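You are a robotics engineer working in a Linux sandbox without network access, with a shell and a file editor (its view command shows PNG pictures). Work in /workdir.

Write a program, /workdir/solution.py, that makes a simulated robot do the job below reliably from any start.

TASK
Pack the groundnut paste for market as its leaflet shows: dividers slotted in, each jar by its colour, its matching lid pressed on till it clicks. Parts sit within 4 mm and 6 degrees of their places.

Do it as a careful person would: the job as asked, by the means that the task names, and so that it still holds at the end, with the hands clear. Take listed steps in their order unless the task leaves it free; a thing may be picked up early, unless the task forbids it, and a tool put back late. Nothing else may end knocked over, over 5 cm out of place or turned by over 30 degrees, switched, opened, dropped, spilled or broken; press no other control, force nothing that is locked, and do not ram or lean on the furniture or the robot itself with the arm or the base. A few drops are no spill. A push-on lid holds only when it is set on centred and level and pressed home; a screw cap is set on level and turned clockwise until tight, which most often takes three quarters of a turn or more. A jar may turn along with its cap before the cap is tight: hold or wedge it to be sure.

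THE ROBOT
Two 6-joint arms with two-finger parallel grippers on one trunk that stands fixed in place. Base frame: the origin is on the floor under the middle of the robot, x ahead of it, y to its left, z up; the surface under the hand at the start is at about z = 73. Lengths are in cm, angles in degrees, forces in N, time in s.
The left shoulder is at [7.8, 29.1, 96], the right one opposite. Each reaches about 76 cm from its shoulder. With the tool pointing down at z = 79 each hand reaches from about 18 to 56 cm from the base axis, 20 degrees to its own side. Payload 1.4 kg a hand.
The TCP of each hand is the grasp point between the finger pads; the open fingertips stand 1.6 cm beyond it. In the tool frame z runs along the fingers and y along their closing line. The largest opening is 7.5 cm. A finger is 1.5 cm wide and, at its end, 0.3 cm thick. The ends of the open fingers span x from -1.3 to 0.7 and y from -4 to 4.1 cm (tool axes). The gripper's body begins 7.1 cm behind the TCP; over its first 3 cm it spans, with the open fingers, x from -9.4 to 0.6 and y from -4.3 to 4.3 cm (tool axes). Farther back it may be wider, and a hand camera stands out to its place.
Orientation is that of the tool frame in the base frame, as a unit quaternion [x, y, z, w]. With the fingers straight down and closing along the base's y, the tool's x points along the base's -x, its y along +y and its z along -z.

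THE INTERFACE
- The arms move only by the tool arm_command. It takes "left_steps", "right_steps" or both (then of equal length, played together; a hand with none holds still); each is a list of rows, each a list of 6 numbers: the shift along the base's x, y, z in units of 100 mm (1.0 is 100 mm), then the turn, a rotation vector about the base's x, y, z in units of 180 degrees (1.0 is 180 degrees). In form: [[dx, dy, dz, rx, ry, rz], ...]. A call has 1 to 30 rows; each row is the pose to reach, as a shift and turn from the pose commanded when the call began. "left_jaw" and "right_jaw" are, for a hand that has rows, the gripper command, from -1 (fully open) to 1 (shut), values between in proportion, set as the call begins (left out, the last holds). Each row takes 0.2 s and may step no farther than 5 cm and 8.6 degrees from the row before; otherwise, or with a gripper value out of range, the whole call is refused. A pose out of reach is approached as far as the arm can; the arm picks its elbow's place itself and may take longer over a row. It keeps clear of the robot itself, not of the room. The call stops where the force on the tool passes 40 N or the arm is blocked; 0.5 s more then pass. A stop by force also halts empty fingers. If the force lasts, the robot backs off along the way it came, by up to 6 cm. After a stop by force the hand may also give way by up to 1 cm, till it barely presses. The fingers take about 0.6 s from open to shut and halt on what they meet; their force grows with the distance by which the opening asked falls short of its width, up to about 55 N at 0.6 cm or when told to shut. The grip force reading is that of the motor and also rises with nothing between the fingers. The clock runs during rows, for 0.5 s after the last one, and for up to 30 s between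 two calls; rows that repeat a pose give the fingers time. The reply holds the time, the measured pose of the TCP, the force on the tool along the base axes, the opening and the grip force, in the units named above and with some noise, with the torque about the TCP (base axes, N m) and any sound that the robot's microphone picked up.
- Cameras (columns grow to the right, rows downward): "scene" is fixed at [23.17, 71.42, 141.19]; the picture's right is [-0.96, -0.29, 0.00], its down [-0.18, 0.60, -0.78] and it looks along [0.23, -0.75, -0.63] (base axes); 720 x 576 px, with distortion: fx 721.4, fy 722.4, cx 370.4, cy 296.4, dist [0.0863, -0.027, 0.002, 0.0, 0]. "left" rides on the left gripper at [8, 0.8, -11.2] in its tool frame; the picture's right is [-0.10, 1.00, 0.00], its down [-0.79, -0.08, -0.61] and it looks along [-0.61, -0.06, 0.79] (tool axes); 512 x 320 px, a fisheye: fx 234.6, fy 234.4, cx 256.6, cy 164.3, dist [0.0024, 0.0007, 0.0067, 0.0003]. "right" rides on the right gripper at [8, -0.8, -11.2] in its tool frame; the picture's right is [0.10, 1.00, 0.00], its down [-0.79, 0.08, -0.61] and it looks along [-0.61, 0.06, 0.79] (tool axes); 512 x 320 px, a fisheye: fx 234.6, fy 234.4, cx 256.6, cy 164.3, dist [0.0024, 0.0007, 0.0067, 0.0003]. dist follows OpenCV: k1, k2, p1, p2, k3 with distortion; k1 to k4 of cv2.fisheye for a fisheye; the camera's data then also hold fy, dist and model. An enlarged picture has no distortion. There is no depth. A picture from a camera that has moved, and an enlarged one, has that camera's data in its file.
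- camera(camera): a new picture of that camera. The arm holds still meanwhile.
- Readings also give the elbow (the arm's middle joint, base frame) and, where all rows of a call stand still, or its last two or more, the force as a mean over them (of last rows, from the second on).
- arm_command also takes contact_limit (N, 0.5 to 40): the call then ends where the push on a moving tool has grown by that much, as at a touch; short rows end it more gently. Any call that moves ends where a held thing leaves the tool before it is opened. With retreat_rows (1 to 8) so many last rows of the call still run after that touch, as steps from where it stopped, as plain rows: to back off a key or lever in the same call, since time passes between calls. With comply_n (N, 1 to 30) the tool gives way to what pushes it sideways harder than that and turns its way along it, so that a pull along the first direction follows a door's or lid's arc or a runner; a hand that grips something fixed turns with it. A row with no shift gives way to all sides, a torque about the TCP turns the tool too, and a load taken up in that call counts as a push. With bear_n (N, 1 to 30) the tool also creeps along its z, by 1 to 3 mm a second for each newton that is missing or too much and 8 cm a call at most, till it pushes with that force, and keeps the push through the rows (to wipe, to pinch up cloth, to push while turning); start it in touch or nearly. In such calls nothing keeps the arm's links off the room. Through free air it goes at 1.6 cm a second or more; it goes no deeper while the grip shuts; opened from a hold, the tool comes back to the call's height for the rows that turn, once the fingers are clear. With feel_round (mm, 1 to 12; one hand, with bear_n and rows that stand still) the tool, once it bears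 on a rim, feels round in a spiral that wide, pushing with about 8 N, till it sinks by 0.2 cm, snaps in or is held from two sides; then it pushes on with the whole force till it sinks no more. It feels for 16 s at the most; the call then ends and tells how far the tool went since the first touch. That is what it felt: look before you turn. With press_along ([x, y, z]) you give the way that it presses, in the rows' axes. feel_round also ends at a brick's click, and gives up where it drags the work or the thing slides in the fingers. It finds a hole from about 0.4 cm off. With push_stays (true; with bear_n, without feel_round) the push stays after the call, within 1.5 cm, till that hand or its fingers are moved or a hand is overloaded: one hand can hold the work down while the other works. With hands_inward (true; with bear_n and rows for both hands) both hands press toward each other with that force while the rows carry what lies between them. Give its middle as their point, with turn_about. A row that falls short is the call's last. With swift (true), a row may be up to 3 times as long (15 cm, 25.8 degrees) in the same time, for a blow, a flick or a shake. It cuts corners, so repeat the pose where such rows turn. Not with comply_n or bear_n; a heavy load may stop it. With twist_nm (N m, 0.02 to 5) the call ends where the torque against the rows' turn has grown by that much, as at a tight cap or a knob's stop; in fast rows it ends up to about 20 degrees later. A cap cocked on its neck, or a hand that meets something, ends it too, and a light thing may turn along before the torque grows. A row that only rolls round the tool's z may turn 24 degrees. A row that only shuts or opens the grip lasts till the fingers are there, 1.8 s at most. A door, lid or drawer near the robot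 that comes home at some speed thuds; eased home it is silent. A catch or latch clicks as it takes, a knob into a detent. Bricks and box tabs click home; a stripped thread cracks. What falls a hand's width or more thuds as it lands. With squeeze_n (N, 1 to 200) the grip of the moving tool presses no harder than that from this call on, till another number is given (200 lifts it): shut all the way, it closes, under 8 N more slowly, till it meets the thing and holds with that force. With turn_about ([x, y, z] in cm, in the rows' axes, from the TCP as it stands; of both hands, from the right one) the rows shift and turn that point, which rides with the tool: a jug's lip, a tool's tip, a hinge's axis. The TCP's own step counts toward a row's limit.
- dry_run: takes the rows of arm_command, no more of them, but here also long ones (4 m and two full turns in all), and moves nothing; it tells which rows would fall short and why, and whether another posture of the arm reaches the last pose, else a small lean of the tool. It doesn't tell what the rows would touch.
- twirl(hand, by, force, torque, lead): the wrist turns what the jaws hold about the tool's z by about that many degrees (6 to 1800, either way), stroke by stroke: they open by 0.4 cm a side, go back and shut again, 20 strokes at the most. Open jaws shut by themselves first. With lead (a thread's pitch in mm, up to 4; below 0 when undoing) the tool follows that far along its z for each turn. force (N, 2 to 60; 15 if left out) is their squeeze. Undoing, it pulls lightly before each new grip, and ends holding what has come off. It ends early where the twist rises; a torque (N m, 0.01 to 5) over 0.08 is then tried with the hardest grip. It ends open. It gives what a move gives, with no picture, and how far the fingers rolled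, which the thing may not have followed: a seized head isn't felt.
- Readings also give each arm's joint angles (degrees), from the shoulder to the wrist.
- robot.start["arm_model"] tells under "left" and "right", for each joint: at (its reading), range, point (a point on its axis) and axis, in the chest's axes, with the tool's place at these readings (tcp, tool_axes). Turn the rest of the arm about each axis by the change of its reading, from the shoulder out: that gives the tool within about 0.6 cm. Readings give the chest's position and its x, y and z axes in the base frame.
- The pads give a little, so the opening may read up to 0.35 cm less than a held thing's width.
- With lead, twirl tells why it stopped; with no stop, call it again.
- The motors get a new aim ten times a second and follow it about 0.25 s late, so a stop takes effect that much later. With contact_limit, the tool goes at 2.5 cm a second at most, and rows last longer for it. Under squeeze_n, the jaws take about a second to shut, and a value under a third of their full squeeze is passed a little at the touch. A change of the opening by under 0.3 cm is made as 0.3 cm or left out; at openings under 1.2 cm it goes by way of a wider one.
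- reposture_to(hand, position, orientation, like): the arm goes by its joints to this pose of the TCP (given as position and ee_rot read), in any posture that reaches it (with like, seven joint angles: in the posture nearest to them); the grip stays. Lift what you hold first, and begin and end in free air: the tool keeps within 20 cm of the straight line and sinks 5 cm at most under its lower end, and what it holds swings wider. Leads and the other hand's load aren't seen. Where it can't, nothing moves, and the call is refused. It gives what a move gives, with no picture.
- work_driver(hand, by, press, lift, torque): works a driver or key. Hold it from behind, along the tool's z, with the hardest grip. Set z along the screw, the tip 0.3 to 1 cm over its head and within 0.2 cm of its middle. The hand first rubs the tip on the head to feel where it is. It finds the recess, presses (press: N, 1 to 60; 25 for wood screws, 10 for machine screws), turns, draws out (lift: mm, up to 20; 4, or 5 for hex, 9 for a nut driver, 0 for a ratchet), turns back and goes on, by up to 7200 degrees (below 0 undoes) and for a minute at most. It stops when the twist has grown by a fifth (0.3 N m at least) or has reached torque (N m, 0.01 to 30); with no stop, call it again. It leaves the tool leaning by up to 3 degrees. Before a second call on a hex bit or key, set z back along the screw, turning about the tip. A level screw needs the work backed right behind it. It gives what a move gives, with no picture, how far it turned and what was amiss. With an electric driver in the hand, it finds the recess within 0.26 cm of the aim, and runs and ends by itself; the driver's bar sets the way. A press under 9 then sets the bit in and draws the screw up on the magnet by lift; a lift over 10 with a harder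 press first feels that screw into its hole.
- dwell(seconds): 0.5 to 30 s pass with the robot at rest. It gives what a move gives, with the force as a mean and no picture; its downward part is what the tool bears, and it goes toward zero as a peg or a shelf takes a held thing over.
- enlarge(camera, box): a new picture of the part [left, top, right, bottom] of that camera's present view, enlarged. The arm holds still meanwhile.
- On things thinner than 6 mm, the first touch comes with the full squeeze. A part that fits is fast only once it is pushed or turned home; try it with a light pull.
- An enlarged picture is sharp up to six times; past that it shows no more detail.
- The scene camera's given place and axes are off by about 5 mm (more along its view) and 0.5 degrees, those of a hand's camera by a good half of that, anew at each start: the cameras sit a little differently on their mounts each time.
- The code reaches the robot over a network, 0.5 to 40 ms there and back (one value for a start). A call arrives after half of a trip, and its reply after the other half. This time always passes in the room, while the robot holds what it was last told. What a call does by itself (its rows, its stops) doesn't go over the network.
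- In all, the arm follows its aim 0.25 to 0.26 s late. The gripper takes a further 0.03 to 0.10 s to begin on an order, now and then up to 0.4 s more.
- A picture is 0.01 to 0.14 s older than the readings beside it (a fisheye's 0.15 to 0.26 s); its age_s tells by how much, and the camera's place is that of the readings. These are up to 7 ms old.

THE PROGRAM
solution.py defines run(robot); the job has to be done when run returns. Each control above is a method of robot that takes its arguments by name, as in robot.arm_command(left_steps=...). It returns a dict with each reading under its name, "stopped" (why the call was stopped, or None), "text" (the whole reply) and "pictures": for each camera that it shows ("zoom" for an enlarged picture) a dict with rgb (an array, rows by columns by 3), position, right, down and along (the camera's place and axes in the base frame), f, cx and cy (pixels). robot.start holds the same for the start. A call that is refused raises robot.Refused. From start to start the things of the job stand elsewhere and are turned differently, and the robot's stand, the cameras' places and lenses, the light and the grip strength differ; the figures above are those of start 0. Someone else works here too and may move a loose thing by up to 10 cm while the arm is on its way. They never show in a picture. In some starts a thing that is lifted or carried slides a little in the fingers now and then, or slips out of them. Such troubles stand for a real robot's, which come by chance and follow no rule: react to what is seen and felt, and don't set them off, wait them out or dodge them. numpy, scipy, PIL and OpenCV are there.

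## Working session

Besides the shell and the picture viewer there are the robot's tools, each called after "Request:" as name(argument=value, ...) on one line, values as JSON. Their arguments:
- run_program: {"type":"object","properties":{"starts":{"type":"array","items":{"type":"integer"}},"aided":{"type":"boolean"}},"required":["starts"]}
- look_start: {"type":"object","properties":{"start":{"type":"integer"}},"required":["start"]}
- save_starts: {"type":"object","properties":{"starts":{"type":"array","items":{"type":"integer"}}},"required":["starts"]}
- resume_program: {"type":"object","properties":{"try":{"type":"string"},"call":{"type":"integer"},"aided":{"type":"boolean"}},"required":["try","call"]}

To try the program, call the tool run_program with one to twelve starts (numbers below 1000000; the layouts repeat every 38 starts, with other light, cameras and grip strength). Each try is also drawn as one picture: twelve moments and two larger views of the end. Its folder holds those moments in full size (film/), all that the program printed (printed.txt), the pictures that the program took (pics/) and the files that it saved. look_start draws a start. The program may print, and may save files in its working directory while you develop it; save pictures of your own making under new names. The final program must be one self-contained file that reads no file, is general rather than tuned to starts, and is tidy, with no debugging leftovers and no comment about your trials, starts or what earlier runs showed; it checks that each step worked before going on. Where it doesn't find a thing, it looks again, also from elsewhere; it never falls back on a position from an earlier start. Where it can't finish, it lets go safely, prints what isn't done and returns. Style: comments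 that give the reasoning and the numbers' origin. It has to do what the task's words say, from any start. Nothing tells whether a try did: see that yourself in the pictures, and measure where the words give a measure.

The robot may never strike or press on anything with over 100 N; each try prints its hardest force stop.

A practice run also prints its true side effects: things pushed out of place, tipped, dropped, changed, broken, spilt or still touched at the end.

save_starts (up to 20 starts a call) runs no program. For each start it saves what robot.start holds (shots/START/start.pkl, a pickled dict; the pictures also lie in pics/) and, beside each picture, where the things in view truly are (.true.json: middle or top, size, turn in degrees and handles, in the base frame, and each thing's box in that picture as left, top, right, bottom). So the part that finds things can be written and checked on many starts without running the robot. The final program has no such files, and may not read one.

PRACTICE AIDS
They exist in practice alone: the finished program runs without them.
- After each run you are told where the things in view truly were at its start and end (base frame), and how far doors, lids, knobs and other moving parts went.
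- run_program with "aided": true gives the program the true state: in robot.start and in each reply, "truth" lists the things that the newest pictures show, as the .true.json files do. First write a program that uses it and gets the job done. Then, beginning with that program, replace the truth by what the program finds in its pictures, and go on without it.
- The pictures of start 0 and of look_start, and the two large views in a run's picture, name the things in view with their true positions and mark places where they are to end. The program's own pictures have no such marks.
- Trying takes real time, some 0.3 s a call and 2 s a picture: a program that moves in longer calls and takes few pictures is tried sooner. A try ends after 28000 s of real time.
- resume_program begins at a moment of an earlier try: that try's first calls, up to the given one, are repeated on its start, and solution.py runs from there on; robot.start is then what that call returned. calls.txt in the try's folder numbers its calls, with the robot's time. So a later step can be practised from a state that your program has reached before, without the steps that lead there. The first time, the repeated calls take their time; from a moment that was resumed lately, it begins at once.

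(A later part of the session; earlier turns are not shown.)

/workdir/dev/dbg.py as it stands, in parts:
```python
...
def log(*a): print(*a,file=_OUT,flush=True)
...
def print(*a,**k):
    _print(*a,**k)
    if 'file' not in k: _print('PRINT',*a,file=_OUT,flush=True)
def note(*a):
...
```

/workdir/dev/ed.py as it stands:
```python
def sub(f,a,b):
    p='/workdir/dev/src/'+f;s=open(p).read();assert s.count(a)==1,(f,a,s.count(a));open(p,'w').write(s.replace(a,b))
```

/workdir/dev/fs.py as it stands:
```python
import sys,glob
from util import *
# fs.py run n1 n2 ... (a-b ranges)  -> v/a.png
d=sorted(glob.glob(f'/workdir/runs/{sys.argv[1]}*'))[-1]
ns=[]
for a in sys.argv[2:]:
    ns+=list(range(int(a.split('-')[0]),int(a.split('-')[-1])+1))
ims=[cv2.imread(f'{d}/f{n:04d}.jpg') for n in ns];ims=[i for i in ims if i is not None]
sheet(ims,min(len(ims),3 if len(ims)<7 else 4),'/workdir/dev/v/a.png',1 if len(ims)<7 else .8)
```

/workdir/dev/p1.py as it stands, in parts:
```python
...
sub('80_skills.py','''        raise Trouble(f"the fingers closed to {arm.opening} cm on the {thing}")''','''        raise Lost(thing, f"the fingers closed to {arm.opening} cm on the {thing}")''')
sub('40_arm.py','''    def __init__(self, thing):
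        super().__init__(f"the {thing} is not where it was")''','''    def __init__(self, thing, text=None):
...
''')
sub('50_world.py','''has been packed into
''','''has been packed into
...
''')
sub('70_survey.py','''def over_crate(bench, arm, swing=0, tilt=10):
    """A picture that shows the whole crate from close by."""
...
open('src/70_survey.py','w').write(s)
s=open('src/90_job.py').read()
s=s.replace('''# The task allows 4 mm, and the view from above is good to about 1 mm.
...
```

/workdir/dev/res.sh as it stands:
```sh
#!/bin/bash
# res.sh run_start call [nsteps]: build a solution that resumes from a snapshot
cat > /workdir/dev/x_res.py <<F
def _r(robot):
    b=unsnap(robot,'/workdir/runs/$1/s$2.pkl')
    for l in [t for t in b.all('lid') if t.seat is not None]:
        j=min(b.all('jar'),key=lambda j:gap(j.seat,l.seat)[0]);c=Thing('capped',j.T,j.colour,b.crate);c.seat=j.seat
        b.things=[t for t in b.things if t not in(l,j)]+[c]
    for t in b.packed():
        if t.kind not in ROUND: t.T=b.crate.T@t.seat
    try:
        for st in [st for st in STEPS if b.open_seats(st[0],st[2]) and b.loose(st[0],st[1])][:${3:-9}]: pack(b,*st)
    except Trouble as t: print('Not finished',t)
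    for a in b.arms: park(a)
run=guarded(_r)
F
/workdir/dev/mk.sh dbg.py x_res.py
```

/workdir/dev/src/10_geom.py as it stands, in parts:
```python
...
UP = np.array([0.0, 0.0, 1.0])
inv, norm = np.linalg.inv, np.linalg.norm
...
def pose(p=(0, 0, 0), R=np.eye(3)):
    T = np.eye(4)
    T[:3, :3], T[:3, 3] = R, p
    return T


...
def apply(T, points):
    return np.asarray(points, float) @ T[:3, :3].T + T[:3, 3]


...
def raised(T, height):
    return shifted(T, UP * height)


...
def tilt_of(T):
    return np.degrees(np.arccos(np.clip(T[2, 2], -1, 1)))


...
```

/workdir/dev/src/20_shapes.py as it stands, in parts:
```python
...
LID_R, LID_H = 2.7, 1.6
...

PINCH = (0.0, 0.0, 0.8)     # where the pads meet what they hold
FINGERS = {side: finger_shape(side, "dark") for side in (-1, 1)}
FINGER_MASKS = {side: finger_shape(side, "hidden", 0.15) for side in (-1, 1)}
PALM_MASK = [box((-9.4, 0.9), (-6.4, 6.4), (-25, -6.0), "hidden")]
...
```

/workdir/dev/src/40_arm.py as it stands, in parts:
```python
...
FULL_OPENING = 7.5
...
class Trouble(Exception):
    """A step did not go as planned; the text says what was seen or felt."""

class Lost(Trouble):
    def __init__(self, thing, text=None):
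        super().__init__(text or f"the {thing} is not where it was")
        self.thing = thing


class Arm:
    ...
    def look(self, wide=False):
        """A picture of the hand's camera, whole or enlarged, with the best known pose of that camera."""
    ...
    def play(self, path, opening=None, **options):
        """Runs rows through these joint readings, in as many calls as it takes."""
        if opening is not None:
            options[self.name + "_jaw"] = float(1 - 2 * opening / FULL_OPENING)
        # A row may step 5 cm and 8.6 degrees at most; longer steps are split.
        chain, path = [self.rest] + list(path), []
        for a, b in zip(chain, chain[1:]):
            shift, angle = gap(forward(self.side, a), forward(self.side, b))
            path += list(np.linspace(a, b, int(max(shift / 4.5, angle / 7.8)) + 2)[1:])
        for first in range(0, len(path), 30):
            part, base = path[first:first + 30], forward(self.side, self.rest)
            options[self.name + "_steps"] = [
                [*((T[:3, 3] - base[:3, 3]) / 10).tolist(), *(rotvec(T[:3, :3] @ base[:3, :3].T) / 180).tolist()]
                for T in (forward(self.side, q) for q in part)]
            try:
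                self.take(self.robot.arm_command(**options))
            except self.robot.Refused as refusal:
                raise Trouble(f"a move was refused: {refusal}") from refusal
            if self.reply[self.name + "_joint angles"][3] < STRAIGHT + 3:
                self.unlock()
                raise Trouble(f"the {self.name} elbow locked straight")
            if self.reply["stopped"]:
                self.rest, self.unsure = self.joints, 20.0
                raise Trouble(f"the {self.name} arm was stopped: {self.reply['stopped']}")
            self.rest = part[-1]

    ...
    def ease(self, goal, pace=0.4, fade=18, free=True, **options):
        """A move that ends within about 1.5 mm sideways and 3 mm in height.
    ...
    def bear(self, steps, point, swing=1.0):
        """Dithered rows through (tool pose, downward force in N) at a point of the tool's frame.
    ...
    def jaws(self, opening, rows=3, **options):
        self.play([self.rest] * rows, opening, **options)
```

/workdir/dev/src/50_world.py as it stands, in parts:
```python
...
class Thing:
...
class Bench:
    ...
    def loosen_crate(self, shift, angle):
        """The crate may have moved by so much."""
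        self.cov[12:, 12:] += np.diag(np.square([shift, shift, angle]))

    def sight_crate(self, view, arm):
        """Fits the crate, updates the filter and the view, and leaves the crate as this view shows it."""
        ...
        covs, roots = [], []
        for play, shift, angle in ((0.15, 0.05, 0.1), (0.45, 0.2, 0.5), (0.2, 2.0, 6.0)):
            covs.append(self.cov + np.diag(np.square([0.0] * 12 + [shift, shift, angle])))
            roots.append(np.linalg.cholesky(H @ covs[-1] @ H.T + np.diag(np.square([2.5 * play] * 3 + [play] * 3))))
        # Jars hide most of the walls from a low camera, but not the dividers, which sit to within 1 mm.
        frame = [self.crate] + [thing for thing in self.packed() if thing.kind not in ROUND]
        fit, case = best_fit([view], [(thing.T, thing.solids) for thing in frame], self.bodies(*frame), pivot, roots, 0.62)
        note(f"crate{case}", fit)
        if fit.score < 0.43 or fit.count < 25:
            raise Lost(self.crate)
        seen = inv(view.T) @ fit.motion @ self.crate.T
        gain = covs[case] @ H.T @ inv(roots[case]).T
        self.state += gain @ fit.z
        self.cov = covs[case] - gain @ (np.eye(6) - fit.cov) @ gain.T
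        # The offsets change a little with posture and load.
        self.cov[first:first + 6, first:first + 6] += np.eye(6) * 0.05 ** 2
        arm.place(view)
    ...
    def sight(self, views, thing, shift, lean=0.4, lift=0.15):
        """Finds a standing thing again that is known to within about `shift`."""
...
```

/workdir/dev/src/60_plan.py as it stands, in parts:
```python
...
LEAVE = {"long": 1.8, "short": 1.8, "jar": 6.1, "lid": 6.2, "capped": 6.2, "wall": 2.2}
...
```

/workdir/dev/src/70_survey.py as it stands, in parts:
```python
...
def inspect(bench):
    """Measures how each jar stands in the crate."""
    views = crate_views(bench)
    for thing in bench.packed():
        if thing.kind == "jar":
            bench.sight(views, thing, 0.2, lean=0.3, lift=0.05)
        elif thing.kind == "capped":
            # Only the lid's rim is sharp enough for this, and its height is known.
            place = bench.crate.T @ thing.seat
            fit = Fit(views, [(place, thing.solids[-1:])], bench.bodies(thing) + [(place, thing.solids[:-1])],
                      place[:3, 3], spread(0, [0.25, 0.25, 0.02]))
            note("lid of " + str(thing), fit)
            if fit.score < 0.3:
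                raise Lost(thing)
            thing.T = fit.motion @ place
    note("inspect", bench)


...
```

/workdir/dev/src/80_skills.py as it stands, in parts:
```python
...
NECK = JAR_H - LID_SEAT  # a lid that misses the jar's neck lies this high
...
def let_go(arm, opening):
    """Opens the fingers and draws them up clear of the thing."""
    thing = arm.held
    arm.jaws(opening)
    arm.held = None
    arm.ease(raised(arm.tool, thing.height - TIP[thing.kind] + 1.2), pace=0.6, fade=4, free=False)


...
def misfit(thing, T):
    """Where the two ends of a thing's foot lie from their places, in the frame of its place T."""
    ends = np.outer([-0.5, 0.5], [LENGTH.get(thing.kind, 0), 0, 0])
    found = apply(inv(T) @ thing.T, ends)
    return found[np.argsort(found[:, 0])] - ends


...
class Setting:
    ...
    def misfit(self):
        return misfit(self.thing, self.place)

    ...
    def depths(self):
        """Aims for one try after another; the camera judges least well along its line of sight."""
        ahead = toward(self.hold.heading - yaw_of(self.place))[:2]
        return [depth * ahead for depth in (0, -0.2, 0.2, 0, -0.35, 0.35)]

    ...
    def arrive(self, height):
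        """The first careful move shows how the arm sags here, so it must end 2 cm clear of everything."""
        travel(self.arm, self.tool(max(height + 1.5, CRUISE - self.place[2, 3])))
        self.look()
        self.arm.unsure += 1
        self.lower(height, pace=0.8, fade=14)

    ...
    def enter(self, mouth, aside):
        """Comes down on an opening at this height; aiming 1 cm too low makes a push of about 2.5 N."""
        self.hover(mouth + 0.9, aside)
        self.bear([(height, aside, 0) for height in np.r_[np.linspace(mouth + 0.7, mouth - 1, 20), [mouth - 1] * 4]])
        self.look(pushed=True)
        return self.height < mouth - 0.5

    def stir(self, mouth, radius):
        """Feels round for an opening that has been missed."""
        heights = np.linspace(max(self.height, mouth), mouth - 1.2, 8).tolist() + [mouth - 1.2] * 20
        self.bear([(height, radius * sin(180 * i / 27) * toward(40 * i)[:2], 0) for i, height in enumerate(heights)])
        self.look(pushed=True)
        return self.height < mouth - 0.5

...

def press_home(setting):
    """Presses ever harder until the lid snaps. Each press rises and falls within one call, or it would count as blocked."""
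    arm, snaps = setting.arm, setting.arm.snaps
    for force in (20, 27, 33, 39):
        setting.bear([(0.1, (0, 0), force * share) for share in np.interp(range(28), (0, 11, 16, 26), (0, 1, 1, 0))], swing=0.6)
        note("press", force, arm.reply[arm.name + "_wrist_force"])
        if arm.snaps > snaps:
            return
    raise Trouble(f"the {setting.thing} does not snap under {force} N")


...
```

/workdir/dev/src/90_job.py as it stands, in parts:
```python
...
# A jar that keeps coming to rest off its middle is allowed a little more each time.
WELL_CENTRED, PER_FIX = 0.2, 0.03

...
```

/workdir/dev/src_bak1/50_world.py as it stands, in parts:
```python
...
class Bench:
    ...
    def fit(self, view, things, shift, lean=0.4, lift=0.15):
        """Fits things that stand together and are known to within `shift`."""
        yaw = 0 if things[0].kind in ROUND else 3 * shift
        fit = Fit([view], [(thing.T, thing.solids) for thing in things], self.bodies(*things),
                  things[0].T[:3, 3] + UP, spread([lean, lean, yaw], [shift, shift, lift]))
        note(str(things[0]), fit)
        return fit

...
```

```bash
cd /workdir/dev; cp -r src src_bak5; cat > t_ed.py <<'EOF'
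from ed import sub
s=open('src/80_skills.py').read()
i=s.index('def press_home(setting):')
s=s[:i]+'''def press_home(bench, hold, lid):
    """Presses ever harder until the lid snaps, with shut fingertips on its middle; between the pads it would slide and cock."""
    arm, snaps, R = hold.arm, hold.arm.snaps, hold.tool(lid.T)[:3, :3]
    tool = pose(apply(lid.T, LID_H * UP) - R @ FINGERTIP, R)
    arm.jaws(0, rows=5, squeeze_n=20)
    for force in (20, 27, 33, 39):
        arm.ease(raised(tool, 0.8), fade=12)
        # Each press rises and falls within one call, or it would count as blocked.
        with contextlib.suppress(Stopped):
            arm.bear([(raised(tool, height), 0) for height in (0.5, 0.2, 0)]
                     + [(tool, force * share) for share in np.interp(range(25), (0, 10, 14, 23), (0, 1, 1, 0))], FINGERTIP, swing=PSW)
        note("press", force, arm.reply[arm.name + "_wrist_force"], (arm.tool - tool)[:3, 3])
        if arm.snaps > snaps:
            break
    arm.ease(raised(tool, 3), fade=4, free=False)
    arm.jaws(FULL_OPENING)


PSW = 0.6


def cap(setting):
    """Sets the lid on and presses it home; from then on jar and lid are one thing."""
    bench, arm, jar, lid, snaps = setting.bench, setting.arm, setting.jar, setting.thing, setting.arm.snaps
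    try:
        for aside in setting.depths():
            setting.arrive(NECK + 3.0)
            if setting.enter(NECK, aside) or setting.stir(NECK, 0.6):
                break
            arm.ease(setting.tool(NECK + 1.5), fade=4, free=False)
        else:
            raise Trouble(f"the {lid} does not go on its jar")
        lid.carrier = bench.crate
        let_go(arm, LEAVE["lid"])
        if arm.snaps == snaps:
            view = arm.look()
            bench.sight_crate(view, arm)
            bench.sight([view], lid, 0.2, lean=1.5)
            note("lid", misfit(lid, setting.place)[0], tilt_of(lid.T))
            press_home(bench, setting.hold, lid)
    finally:
        if arm.snaps > snaps:
            capped = Thing("capped", jar.T, jar.colour, bench.crate)
            capped.seat = jar.seat
            bench.things = [thing for thing in bench.things if thing not in (jar, lid)] + [capped]
    if arm.snaps == snaps:
        raise Lost(lid, f"the {lid} does not snap")
    bench.loosen_crate(0.3, 1.0)
    bench.sight_crate(arm.look(), arm)
    note("DONE", lid, arm.reply["clock"])
'''
open('src/80_skills.py','w').write(s)
sub('20_shapes.py','''PINCH = (0.0, 0.0, 0.8)     # where the pads meet what they hold
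''','''PINCH = (0.0, 0.0, 0.8)         # where the pads meet what they hold
FINGERTIP = (0.65, 0.0, 1.55)   # the lowest point of shut fingers that lean outward
''')
sub('40_arm.py','''class Lost(Trouble):''','''class Stopped(Trouble):
    """The robot has ended a move early."""


class Lost(Trouble):''')
sub('40_arm.py','''raise Trouble(f"the {self.name} arm was stopped''','''raise Stopped(f"the {self.name} arm was stopped''')
sub('50_world.py','''        if fit.score < 0.43 or fit.count < 25:''','''        # Shifted by a whole cell the crate still scores up to 0.6, so a big change needs a clear fit.
        if fit.score < (0.43, 0.52, 0.62)[case] or fit.count < 25:''')
EOF
python3 t_ed.py; ./res.sh 033_start25 684; grep -n "PLAN" ../runs/033_start13/log.txt | grep lid | cut -c1-120; grep -n TROUBLE ../runs/033_start13/log.txt | cut -c1-100
```

```text
310:PLAN red lid [69.22 -7.73] [-6.6  3.3] right 45 0.0 19 7.8 call 480
318:PLAN red lid [ 58.71 -23.24] [-6.6  3.3] right 26 0.0 -3 6.6 call 500
329:PLAN red lid [38.99 17.01] [-6.6  3.3] left 19 0.0 -21 0.7 call 523
360:PLAN red lid [ 59.8  -10.98] [6.6 3.3] right 26 0.0 19 1.5 call 563
412:PLAN red lid [ 45.1  -12.29] [0.  3.3] left 26 0.0 -47 1.0 call 624
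452:PLAN yellow lid [ 72.06 -26.82] [-6.6 -3.3] right 45 0.0 3 8.2 call 670
461:PLAN yellow lid [39.04 17.19] [-6.6 -3.3] left 12 0.0 -21 0.3 call 693
493:PLAN yellow lid [ 54.9  -15.46] [ 0.  -3.3] right 26 0.0 17 1.0 call 736
528:PLAN yellow lid [ 41.86 -20.86] [ 6.6 -3.3] right 12 0.0 4 0.6 call 783
122:TROUBLE the yellow jar needs another hold [('fetch_far_thing', 2034), ('carry_aside', 2000), ('t
313:TROUBLE the red lid needs another hold [('<genexpr>', 2158), ('advance', 2125), ('take', 1576), 
386:TROUBLE the right arm was stopped: stopped in row 15 (right hand): the arm was blocked; the comm
```

Request:
resume_program(try="033_start25", call=684, aided=true)

```text
start 25: the program ran to its end; ended at 2585 s after 666 calls; force stops 0; side effects: none; picture: runs/036_start25/film.png
truly, at the start (base frame, cm): market crate middle [58.7, -4.7, 75.3], turned -171.0 degrees; long divider middle [40.2, -3.1, 75.6], turned -82.0 degrees; short divider middle [31.9, -4.2, 75.6], turned -82.0 degrees; short divider middle [36.1, -3.6, 75.6], turned -82.0 degrees; smooth paste jar middle [69.5, 9.6, 76.1], turned -110.0 degrees; smooth paste jar middle [58.4, 22.9, 76.1], turned -174.0 degrees; smooth paste jar middle [37.5, 12.1, 76.1], turned -89.0 degrees; crunchy paste jar middle [70.0, 19.5, 76.1], turned 23.0 degrees; crunchy paste jar middle [47.4, 10.9, 76.1], turned -111.0 degrees; crunchy paste jar middle [57.8, 13.8, 76.1], turned -76.0 degrees; jar lid middle [63.7, -31.6, 73.8], turned 39.0 degrees; jar lid middle [57.0, -20.2, 73.8], turned 18.0 degrees; jar lid middle [35.6, -33.9, 73.8], turned 28.0 degrees; jar lid middle [66.7, -19.9, 73.8], turned 165.0 degrees; jar lid middle [49.0, -31.2, 73.8], turned 143.0 degrees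; jar lid middle [40.9, -18.3, 73.8], turned -175.0 degrees
truly, at the end (base frame, cm): market crate middle [51.6, -1.2, 75.3], turned -147.0 degrees; long divider middle [51.6, -1.2, 75.6], turned -147.0 degrees; short divider middle [48.9, -3.0, 75.6], turned -57.0 degrees; short divider middle [54.3, 0.5, 75.6], turned -57.0 degrees; smooth paste jar middle [55.2, 5.2, 76.9], turned -108.0 degrees; smooth paste jar middle [49.6, 1.7, 76.9], turned 158.0 degrees; smooth paste jar middle [44.1, -1.9, 76.9], turned -63.0 degrees; crunchy paste jar middle [58.8, -0.4, 76.9], turned 0.0 degrees; crunchy paste jar middle [53.4, -4.0, 76.9], turned -165.0 degrees; crunchy paste jar middle [47.8, -7.5, 76.9], turned -68.0 degrees; jar lid middle [55.2, 5.2, 79.6], turned 102.0 degrees; jar lid middle [49.6, 1.8, 79.7], turned 21.0 degrees; jar lid middle [44.1, -1.9, 79.6], turned 41.0 degrees; jar lid middle [58.8, -0.4, 79.6], turned 178.0 degrees; jar lid middle [53.4, -4.0, 79.6], turned 175.0 degrees; jar lid middle [47.8, -7.5, 79.6], turned 159.0 degrees
Trouble: the yellow jar with its lid is not where it was.
```

```bash
cd /workdir/dev; grep -v "^    \[" ../runs/036_start25/log.txt | cut -c1-190 | grep -v "misfit\|take miss\|  grip" | head -70
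```

```text
PLAN yellow lid [37.59  7.45] [-6.6 -3.3] left 26 0.0 -36 1.0 call 684
  lid [-0.01 -0.05  0.11] 1.166453563224592
  SOUND/STOP ['heard: snap'] None 1464.4 call 739
  press 20 [-1.9, 1.2, -1.0] [-0.14  0.06  0.05]
  DONE yellow lid 1469.8
PLAN yellow lid [ 57.86 -18.91] [ 0.  -3.3] right 26 0.0 12 1.1 call 743
  lid [-0.13  0.13  0.13] 1.647401230721274
  SOUND/STOP ['heard: snap'] None 1545.0 call 778
  press 20 [-8.4, -6.1, -1.9] [0.18 0.07 0.57]
  DONE yellow lid 1550.5
PLAN yellow lid [ 36.45 -33.67] [ 6.6 -3.3] right 12 0.0 3 2.6 call 782
  lid [-0.01 -0.28  0.02] 1.6339308381537825
  SOUND/STOP ['heard: snap'] None 1621.8 call 816
  press 20 [-2.8, -2.0, -0.4] [-0.07 -0.07  0.38]
  DONE yellow lid 1627.7
PRINT Trouble: the yellow jar with its lid is not where it was.
TROUBLE the yellow jar with its lid is not where it was [('<genexpr>', 2184), ('advance', 2148), ('straighten', 2115), ('inspect', 1390)] call 832
INSPECT  c[-2 2 0][-3 1] c[2 1 0][1 1] c[0 1 0][-1 2] c[1 -3 0][-1 -3] c[-2 2 0][-3 1] c[-2 0 0][-2 1]
PLAN fix [60.11 -0.1 ] [-6.6  3.3] left 41 0.0 -29 2.34 call 856
  DONE red jar with its lid [ 0.16 -0.07  0.01  0.16 -0.07  0.01] 1738.3
PLAN fix [53.98 -3.63] [0.  3.3] right 26 0.0 -1 0.69 call 882
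  DONE red jar with its lid [ 0.08 -0.05 -0.    0.08 -0.05 -0.  ] 1770.0
PLAN fix [56.28  5.88] [-6.6 -3.3] left 26 0.0 -16 0.5233333333333333 call 900
  DONE yellow jar with its lid [ 0.15 -0.13  0.1   0.15 -0.13  0.1 ] 1862.1
PLAN fix [50.9   2.38] [ 0.  -3.3] left 19 0.0 -12 0.32666666666666666 call 944
  DONE yellow jar with its lid [0.11 0.   0.08 0.11 0.   0.08] 1937.6
PLAN fix [44.63 -0.61] [ 6.6 -3.3] right 12 0.0 57 0.2866666666666666 call 985
  DONE yellow jar with its lid [ 0.09 -0.04 -0.04  0.09 -0.04 -0.04] 1977.5
INSPECT  c[2 0 0][2 0] c[0 2 0][0 3] c[-1 1 0][0 1] c[1 1 0][0 1] c[3 -1 0][4 -1] c[0 0 0][1 -1]
PLAN fix [49.7  2.4] [ 0.  -3.3] left 19 0.0 -22 0.24333333333333335 call 1019
  DONE yellow jar with its lid [-0.01 -0.28  0.13 -0.01 -0.28  0.13] 2061.7
INSPECT  c[2 1 0][1 1] c[0 3 0][-1 3] c[-1 2 0][-1 2] c[0 2 0][1 2] c[0 -3 0][1 -3] c[2 0 0][2 0]
PLAN fix [53.3 -2.9] [0.  3.3] right 26 0.0 30 0.44 call 1066
  DONE red jar with its lid [-0.09  0.04  0.03 -0.09  0.04  0.03] 2130.9
PLAN fix [49.64  3.15] [ 0.  -3.3] left 19 0.0 -32 0.18656273059800085 call 1092
  DONE yellow jar with its lid [ 0.19 -0.08  0.12  0.19 -0.08  0.12] 2177.9
INSPECT  c[2 1 0][1 1] c[0 0 0][-1 1] c[-1 1 0][-1 2] c[0 2 0][0 1] c[2 0 0][2 -1] c[2 0 0][2 0]
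PLAN fix [55.04  6.43] [-6.6 -3.3] left 26 0.0 -26 0.44 call 1129
  DONE yellow jar with its lid [-0.    0.11 -0.08 -0.    0.11 -0.08] 2246.8
INSPECT  c[2 1 0][2 1] c[-1 1 0][0 0] c[-1 2 0][0 1] c[0 -1 0][1 -1] c[3 -1 0][4 -2] c[2 0 0][3 -1]
PLAN fix [49.11  2.9 ] [ 0.  -3.3] left 19 0.0 -22 0.24333333333333335 call 1170
  DONE yellow jar with its lid [-0.01 -0.16  0.11 -0.01 -0.16  0.11] 2324.4
INSPECT  c[2 1 0][2 1] c[-1 1 0][0 0] c[-1 2 0][0 1] c[0 -1 0][1 -1] c[0 -2 0][2 -3] c[2 0 0][3 -1]
PLAN fix [47.82 -6.16] [6.6 3.3] right 12 0.0 10 0.2866666666666666 call 1216
  DONE red jar with its lid [ 0.1 -0.2  0.   0.1 -0.2  0. ] 2392.7
INSPECT  c[2 2 0][2 1] c[0 1 0][0 0] c[1 -2 0][1 -3] c[1 0 0][1 -1] c[1 -2 0][2 -3] c[2 0 0][3 -1]
PLAN fix [58.45  1.04] [-6.6  3.3] right 37 0.0 31 1.9386415836355417 call 1255
  DONE red jar with its lid [ 0.16 -0.07  0.05  0.16 -0.07  0.05] 2466.8
PLAN fix [47.66 -5.68] [6.6 3.3] right 12 0.0 0 0.37 call 1281
  DONE red jar with its lid [-0.06 -0.05  0.04 -0.06 -0.05  0.04] 2499.8
INSPECT  c[1 0 0][1 0] c[0 1 0][0 0] c[0 0 0][0 -1] c[0 0 0][1 -1] c[1 -2 0][2 -3] c[3 0 0][3 -1]
PLAN fix [43.86 -0.79] [ 6.6 -3.3] left 19 0.0 -39 0.16 call 1316
  DONE yellow jar with its lid [ 0.05 -0.02 -0.04  0.05 -0.02 -0.04] 2552.0
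INSPECT  c[1 0 0][1 0] c[0 1 0][0 0] c[0 0 0][0 -1] c[1 0 0][1 -1] c[1 -2 0][1 -2] c[1 0 0][1 -2]
JUDGE 15  l0/-0 s1/-0 s1/-0 j1/0 j2/0 j2/0 j1/0 j0/0 j1/0 l1/-0 l3/1 l2/-0 l1/-0 l0/-0 l1/-0
END calls 1350 clock 2585.4 real 1834 cpu 84
```

```bash
cd /workdir/dev; grep -n -B12 -A16 "^PRINT Trouble" ../runs/036_start25/log.txt | cut -c1-130; cat > ins.py <<'EOF'
import glob,re,numpy as np
E=[];
for f in glob.glob('/workdir/runs/0[3-9]*/log.txt')+glob.glob('/workdir/runs/029*/log.txt'):
    if '033_start25' in f: continue
    for l in open(f):
        if l.startswith('INSPECT'):
            for m in re.finditer(r'c\[([-\d ]+)\]\[([-\d ]+)\]',l):
                E.append([float(x) for x in m[1].split()[:2]+m[2].split()])
E=np.array(E);d=E[:,:2]-E[:,2:];print(len(E),d.mean(0),d.std(0),np.percentile(np.linalg.norm(d,axis=1),[50,90,99,100]))
e=np.linalg.norm(E[:,:2],axis=1);t=np.linalg.norm(E[:,2:],axis=1)
for v in np.unique(e.round(1)): s=e.round(1)==v;print(v,s.sum(),t[s].mean().round(2),t[s].max().round(1))
EOF
python3 ins.py
```

```text
102-  press 20 [-2.8, -2.0, -0.4] [-0.07 -0.07  0.38]
103-    [65] crate0 score 0.73 n 358 z 0.6 [ 0.23  0.01  0.03 -0.01  0.01  0.  ]
104-  DONE yellow lid 1627.7
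105-    [66] crate0 score 0.82 n 394 z 1.6 [-0.06  0.46  0.02 -0.22 -0.1  -0.07]
106-    [67] crate0 score 0.76 n 353 z 1.6 [-0.11  0.11 -0.03  0.12 -0.21 -0.19]
107-    [68] crate0 score 0.79 n 478 z 3.0 [-1.13 -0.28  0.11  0.14 -0.07  0.  ]
108-    [69] lid of red jar with its lid score 0.75 n 99 z 1.2 [ 0.    0.    0.    0.29 -0.06 -0.  ]
109-    [70] lid of red jar with its lid score 0.69 n 133 z 0.9 [ 0.    0.    0.   -0.18 -0.14 -0.01]
110-    [71] lid of red jar with its lid score 0.65 n 145 z 0.5 [ 0.    0.    0.    0.07 -0.05 -0.01]
111-    [72] lid of yellow jar with its lid score 0.71 n 80 z 1.1 [ 0.    0.    0.   -0.21  0.18 -0.  ]
112-    [73] lid of yellow jar with its lid score 0.63 n 125 z 1.2 [ 0.    0.    0.    0.29 -0.01  0.01]
113-    [74] lid of yellow jar with its lid score 0.29 n 89 z 0.7 [ 0.    0.    0.    0.13  0.08 -0.  ]
114:PRINT Trouble: the yellow jar with its lid is not where it was.
115-TROUBLE the yellow jar with its lid is not where it was [('<genexpr>', 2184), ('advance', 2148), ('straighten', 2115), ('inspe
116-    [75] crate0 score 0.82 n 418 z 0.7 [ 0.24  0.15 -0.05 -0.12  0.04 -0.  ]
117-    [76] crate0 score 0.79 n 385 z 1.1 [-0.02  0.03 -0.01  0.11 -0.16 -0.13]
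118-    [77] crate0 score 0.80 n 476 z 2.9 [-1.08 -0.31  0.06  0.19 -0.07  0.04]
119-    [78] yellow jar with its lid score 0.34 n 84 z 2.1 [-2.47 -3.    0.   -0.31 -0.53 -2.78]
120-    [79] crate0 score 0.75 n 398 z 1.5 [ 0.31  0.15  0.08 -0.18  0.14  0.03]
121-    [80] crate0 score 0.73 n 403 z 0.6 [ 0.09 -0.07  0.01  0.02  0.02 -0.08]
122-    [81] crate0 score 0.69 n 476 z 2.1 [-0.74 -0.35  0.06  0.12  0.    0.  ]
123-    [82] lid of red jar with its lid score 0.78 n 88 z 1.2 [ 0.    0.    0.    0.28 -0.09  0.  ]
124-    [83] lid of red jar with its lid score 0.67 n 113 z 0.8 [ 0.    0.    0.   -0.14 -0.15 -0.  ]
125-    [84] lid of red jar with its lid score 0.62 n 141 z 0.4 [ 0.    0.    0.    0.07 -0.06 -0.01]
126-    [85] lid of yellow jar with its lid score 0.74 n 71 z 1.1 [ 0.    0.    0.   -0.22  0.17 -0.  ]
127-    [86] lid of yellow jar with its lid score 0.67 n 115 z 1.2 [ 0.    0.    0.    0.29 -0.01  0.01]
128-    [87] lid of yellow jar with its lid score 0.36 n 110 z 1.0 [ 0.    0.    0.    0.18  0.16 -0.01]
129-INSPECT  c[-2 2 0][-3 1] c[2 1 0][1 1] c[0 1 0][-1 2] c[1 -3 0][-1 -3] c[-2 2 0][-3 1] c[-2 0 0][-2 1]
130-PLAN fix [60.11 -0.1 ] [-6.6  3.3] left 41 0.0 -29 2.34 call 856
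225 [-0.08        0.23111111] [0.71355137 0.8218738 ] [1.         1.41421356 2.23606798 3.16227766]
0.0 25 1.0 1.4
1.0 72 1.09 2.2
1.4 39 1.58 3.2
2.0 32 1.74 3.6
2.2 25 2.29 4.1
2.8 6 2.54 3.2
3.0 6 2.85 3.6
3.2 12 3.32 4.5
3.6 3 3.63 4.1
4.2 4 4.27 5.0
5.0 1 4.24 4.2
```

```bash
cd /workdir/dev; python3 fs.py 036_start25 66-68 72-74
```

```text
(no output)
```

View /workdir/dev/v/a.png

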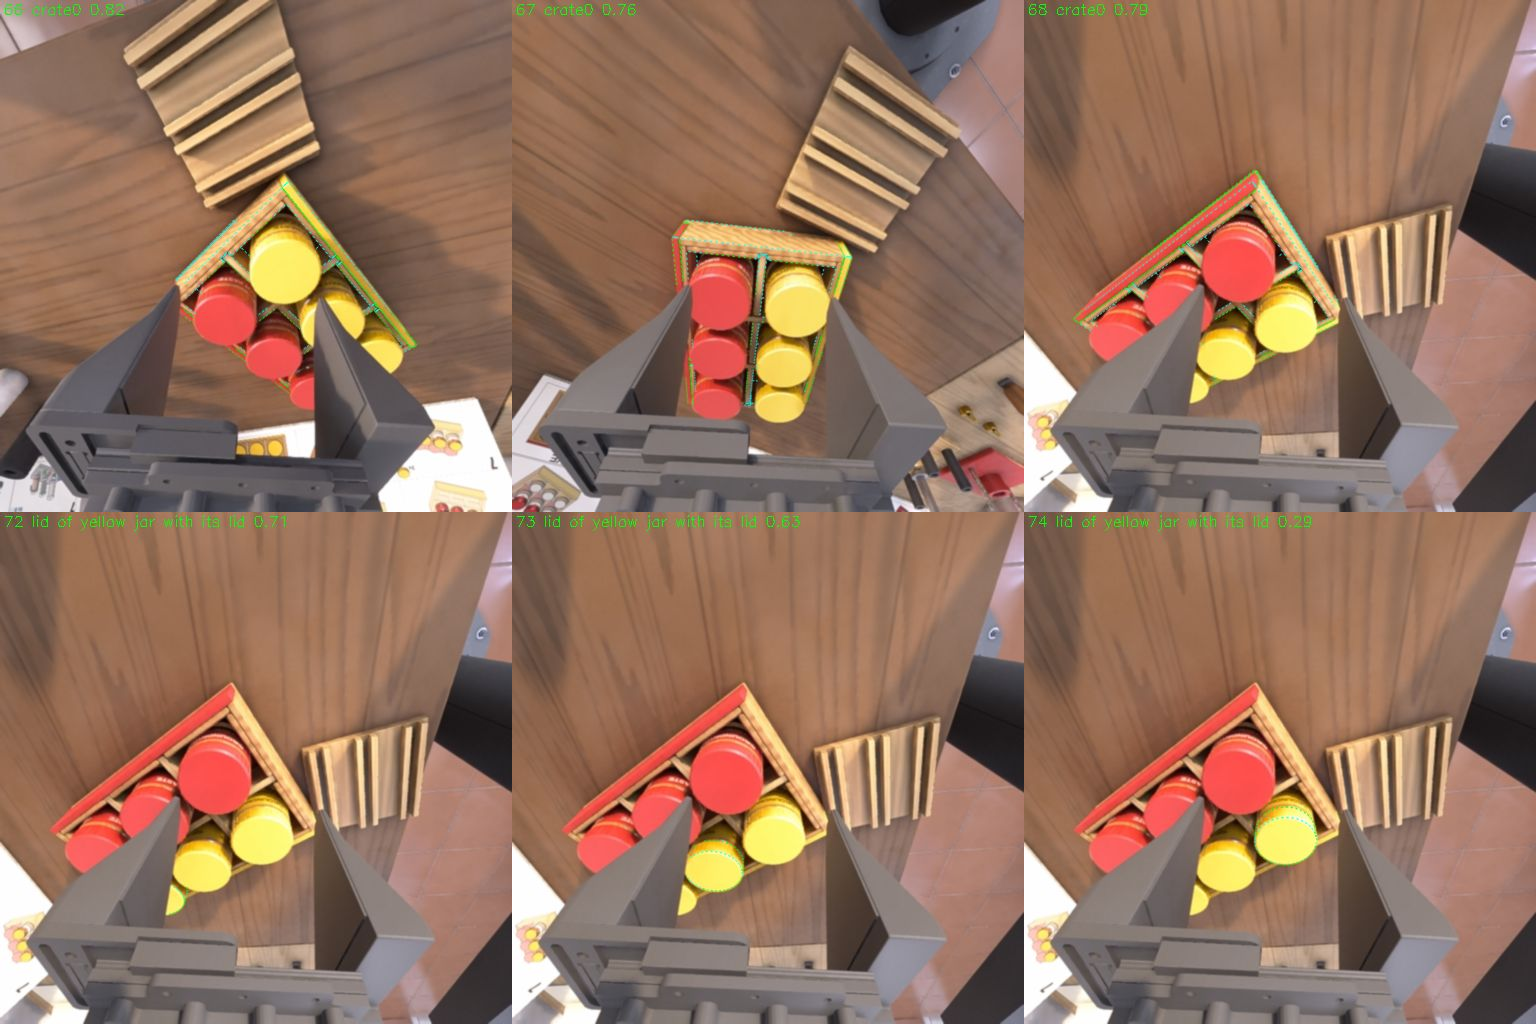

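```bash
cd /workdir/dev; grep "lid of" ../runs/036_start25/log.txt | awk '{printf "%s ", $10} NR%6==0{print ""}'; sed -n 72,104p ../runs/036_start25/log.txt | cut -c1-150; ls ../runs/036_start25/pics | wc -l
```

```text
0.75 0.69 0.65 0.71 0.63 0.29 
0.78 0.67 0.62 0.74 0.67 0.36 
0.76 0.59 0.58 0.66 0.55 0.33 
0.75 0.68 0.69 0.60 0.47 0.52 
0.80 0.66 0.70 0.58 0.50 0.51 
0.78 0.62 0.69 0.54 0.48 0.53 
0.80 0.64 0.71 0.54 0.50 0.53 
0.77 0.68 0.73 0.60 0.49 0.50 
0.79 0.62 0.69 0.56 0.45 0.53 
0.79 0.64 0.70 0.53 0.50 0.47 
  lid [-0.13  0.13  0.13] 1.647401230721274
  SOUND/STOP ['heard: snap'] None 1545.0 call 778
  press 20 [-8.4, -6.1, -1.9] [0.18 0.07 0.57]
    [48] crate0 score 0.83 n 272 z 0.4 [-0.1   0.09  0.    0.08 -0.02  0.02]
  DONE yellow lid 1550.5
PLAN yellow lid [ 36.45 -33.67] [ 6.6 -3.3] right 12 0.0 3 2.6 call 782
    [49] yellow lid score 0.64 n 54 z 1.7 [-0.06 -0.05  0.   -0.58  0.34 -0.55]
    [50] yellow lid score 0.77 n 58 z 0.8 [-0.06 -0.02  0.    0.08  0.21 -0.01]
    [51] yellow lid score 0.75 n 57 z 0.6 [-0.01 -0.03  0.    0.06 -0.1   0.01]
  take miss [ 0.08 -0.1  -0.14]
  grip 5.38
    [52] held yellow lid score 0.68 n 45 z 0.6 [ 0.   -0.16  0.    0.03 -0.02  0.02]
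    [53] crate0 score 0.75 n 353 z 1.6 [ 0.13  0.16  0.51 -0.24 -0.   -0.09]
    [54] held yellow lid score 0.66 n 41 z 0.1 [ 0. -0.  0. -0.  0.  0.]
    [55] yellow jar score 0.45 n 83 z 0.5 [ 0.    0.    0.    0.03 -0.02  0.  ]
     misfit [-0.54  0.43  6.56 -0.54  0.43  6.56] 1.0 TRUE [-0.56  0.43  6.7 ] tilt 1 dz 0.1 EST [-0.52  0.43  6.56] 800
    [56] crate0 score 0.76 n 362 z 0.8 [ 0.15  0.08  0.25 -0.08 -0.01 -0.03]
    [57] held yellow lid score 0.57 n 36 z 0.2 [ 0.   -0.15  0.    0.    0.   -0.  ]
    [58] yellow jar score 0.44 n 86 z 0.7 [ 0.    0.    0.    0.05 -0.02  0.  ]
     misfit [-0.09  0.13  3.97 -0.09  0.13  3.97] 0.4 TRUE [-0.17  0.1   4.1 ] tilt 1 dz 0.2 EST [-0.09  0.13  3.97] 803
    [59] crate0 score 0.75 n 354 z 0.7 [ 0.19 -0.    0.15 -0.07  0.03 -0.03]
    [60] held yellow lid score 0.56 n 34 z 0.5 [ 0.   -0.16  0.   -0.01  0.02 -0.01]
     misfit [ 0.22 -0.01  2.11  0.22 -0.01  2.11] 0.3 TRUE [0.14 0.04 2.2 ] tilt 2 dz 0.2 EST [ 0.22 -0.01  2.11] 806
    [61] crate0 score 0.73 n 330 z 0.7 [ 0.26 -0.06  0.02 -0.02 -0.06 -0.01]
    [62] held yellow lid score 0.58 n 37 z 0.2 [ 0.   -0.14  0.   -0.   -0.    0.01]
     misfit [ 0.21 -0.03  0.13  0.21 -0.03  0.13] 0.3 TRUE [0.  0.  0.2] tilt 2 dz 0.2 EST [ 0.21 -0.02  0.13] 809
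    [63] crate0 score 0.75 n 360 z 0.5 [ 0.18 -0.05  0.08 -0.03  0.01 -0.01]
    [64] yellow lid score 0.46 n 40 z 2.1 [-0.96  1.1   0.    0.07  0.35 -0.11]
  lid [-0.01 -0.28  0.02] 1.6339308381537825
  SOUND/STOP ['heard: snap'] None 1621.8 call 816
  press 20 [-2.8, -2.0, -0.4] [-0.07 -0.07  0.38]
    [65] crate0 score 0.73 n 358 z 0.6 [ 0.23  0.01  0.03 -0.01  0.01  0.  ]
  DONE yellow lid 1627.7
350
```

```bash
cd /workdir/dev; cat > t_ed.py <<'EOF'
from ed import sub
sub('70_survey.py','''            if fit.score < 0.3:
                raise Lost(thing)''','''            if fit.score < 0.2:
                raise Lost(thing)''')
sub('90_job.py','WELL_CENTRED, PER_FIX = 0.2, 0.03','WELL_CENTRED, PER_FIX = 0.25, 0.02')
sub('80_skills.py','''PSW = 0.6


''','')
sub('80_skills.py','swing=PSW','swing=0.6')
EOF
python3 t_ed.py; grep -v "^    \[" ../runs/033_start26/log.txt | cut -c1-170 | grep -v "misfit\|take miss\|places\|PRINT" | head -50; cat top2.py | head -30; python3 top2.py 26 6 22 33
```

```text
calibrated right [-0.06  0.23 -0.2   0.98 -1.11  0.14] [ 61.2    6.7  -88.57] mount [ 0.19  0.11 -0.16]
calibrated left [-1.69 -0.51 -0.16 -3.53  0.3  -2.19] [ 62.65   4.82 -90.92] mount [ 0.4   0.1  -0.04]
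map crate(63,5) leaflet(82,11) rack(45,5) long divider(49,4) short divider(45,5) short divider(41,6) red jar(39,34) red jar(59,22) red jar(72,27) yellow jar(58,28) yellow
  hardest 20.0 [np.float64(3.7), np.float64(4.0), np.float64(4.0)]
PLAN shift [-1.48 -0.26] [-16.] left 26 call 56
  grip 1.09
  DONE (np.float64(0.11906502544152603), np.float64(1.2770314242983738))
  hardest 3.719711482413863 [np.float64(3.7), np.float64(4.0), np.float64(4.0)]
PLAN long divider [49.3   4.42] [0. 0.] right 41 -7.0 82 7.4 call 74
  grip 0.51
  DONE long divider [-0.09  0.03 -0.03 -0.09 -0.04 -0.11] 250.3
PLAN short divider [45.46  5.26] [-3.3  0. ] left 26 -2.6 -98 2.7 call 118
  grip 0.51
  DONE short divider [ 0.05 -0.09 -0.04  0.05 -0.07 -0.05] 325.9
PLAN short divider [40.15  5.3 ] [3.3 0. ] left 32 -2.6 -98 3.1 call 158
  grip 0.51
  DONE short divider [ 0.12 -0.03 -0.13  0.12 -0.04 -0.09] 393.9
PLAN drag [74.78 -4.45] [-5.   -8.66] right 56 call 196
  DONE [ 69.71 -13.45]
PLAN red jar [39.09 34.07] [-6.6  3.3] left 41 0.0 87 6.2 call 211
  grip 5.31
  DONE red jar [0.3  0.34 0.05 0.3  0.34 0.05] 519.0
PLAN red jar [72.02 27.03] [0.  3.3] left 53 0.0 -33 8.9 call 246
  grip 4.61
TROUBLE the fingers closed to 4.61 cm on the red jar [('<genexpr>', 2158), ('advance', 2125), ('take', 1576), ('grip', 1564)] call 267
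PLAN red jar [72.27 26.27] [0.  3.3] left 53 0.0 -33 9.2 call 280
  grip 5.31
  DONE red jar [-0.11 -0.09  0.07 -0.11 -0.09  0.07] 656.5
PLAN fetch [ 69.71 -13.45] [4.82] right 49 call 314
  grip 5.34
PLAN shift [-3.11  2.76] [14.23] right 26 call 346
  grip 1.09
  DONE (np.float64(2.2555443233879293), np.float64(4.155787461817701))
PLAN shift [-1.01  2.02] [4.16] right 19 call 364
  grip 1.09
  DONE (np.float64(1.7741539862132427), np.float64(2.7875297967809862))
PLAN red jar [62.57 20.23] [6.6 3.3] left 26 0.0 -10 7.0 call 386
  grip 5.22
  RELAY [46.8 15.2]
PLAN red jar [46.88 15.1 ] [6.6 3.3] right 37 0.0 48 3.6 call 409
  grip 5.25
  DONE red jar [-0.08  0.05  0.05 -0.08  0.05  0.05] 942.9
INSPECT  j[4 4 1][3 3] j[0 -1 1][-1 -1] j[-1 1 0][-1 0]
PLAN yellow jar [42.89 22.41] [-6.6 -3.3] left 26 0.0 -12 1.4 call 458
  grip 5.31
  DONE yellow jar [-0.16 -0.17  0.05 -0.16 -0.17  0.05] 1035.8
PLAN yellow jar [58.96 27.76] [ 0.  -3.3] left 26 0.0 -2 1.4 call 493
  grip 5.22
  DONE yellow jar [-0.18 -0.18  0.02 -0.18 -0.18  0.02] 1109.0
PLAN yellow jar [76.35 10.84] [ 6.6 -3.3] left 65 0.0 -25 inf call 533
from reach import *
ims=[]
for s in map(int,sys.argv[1:]):
    b=bench_of(s);im=np.full((400,520,3),255,np.uint8);f=lambda p:(int(260-p[1]*5.5),int(400-(p[0]-18)*5.5))
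    for t in b.things:
        if t.kind in ROUND: cv2.circle(im,f(t.T[:2,3]),15,(0,0,200) if t.kind=='jar' else (200,100,0),1)
        else:
            for h in t.hull:
                P=apply(t.T,h.corners)[:,:2];cv2.polylines(im,[np.array([f(p) for p in P[ConvexHull(P).vertices]])],True,(0,0,0))
    for sd in(1,-1):
        for r in (55,65): cv2.circle(im,f(shoulder(sd)),int(r*5.5),(0,180,0))
    cv2.putText(im,str(s),(5,20),0,.7,(0,0,0),2);ims.append(im)
sheet(ims,3,'v/a.png')
```

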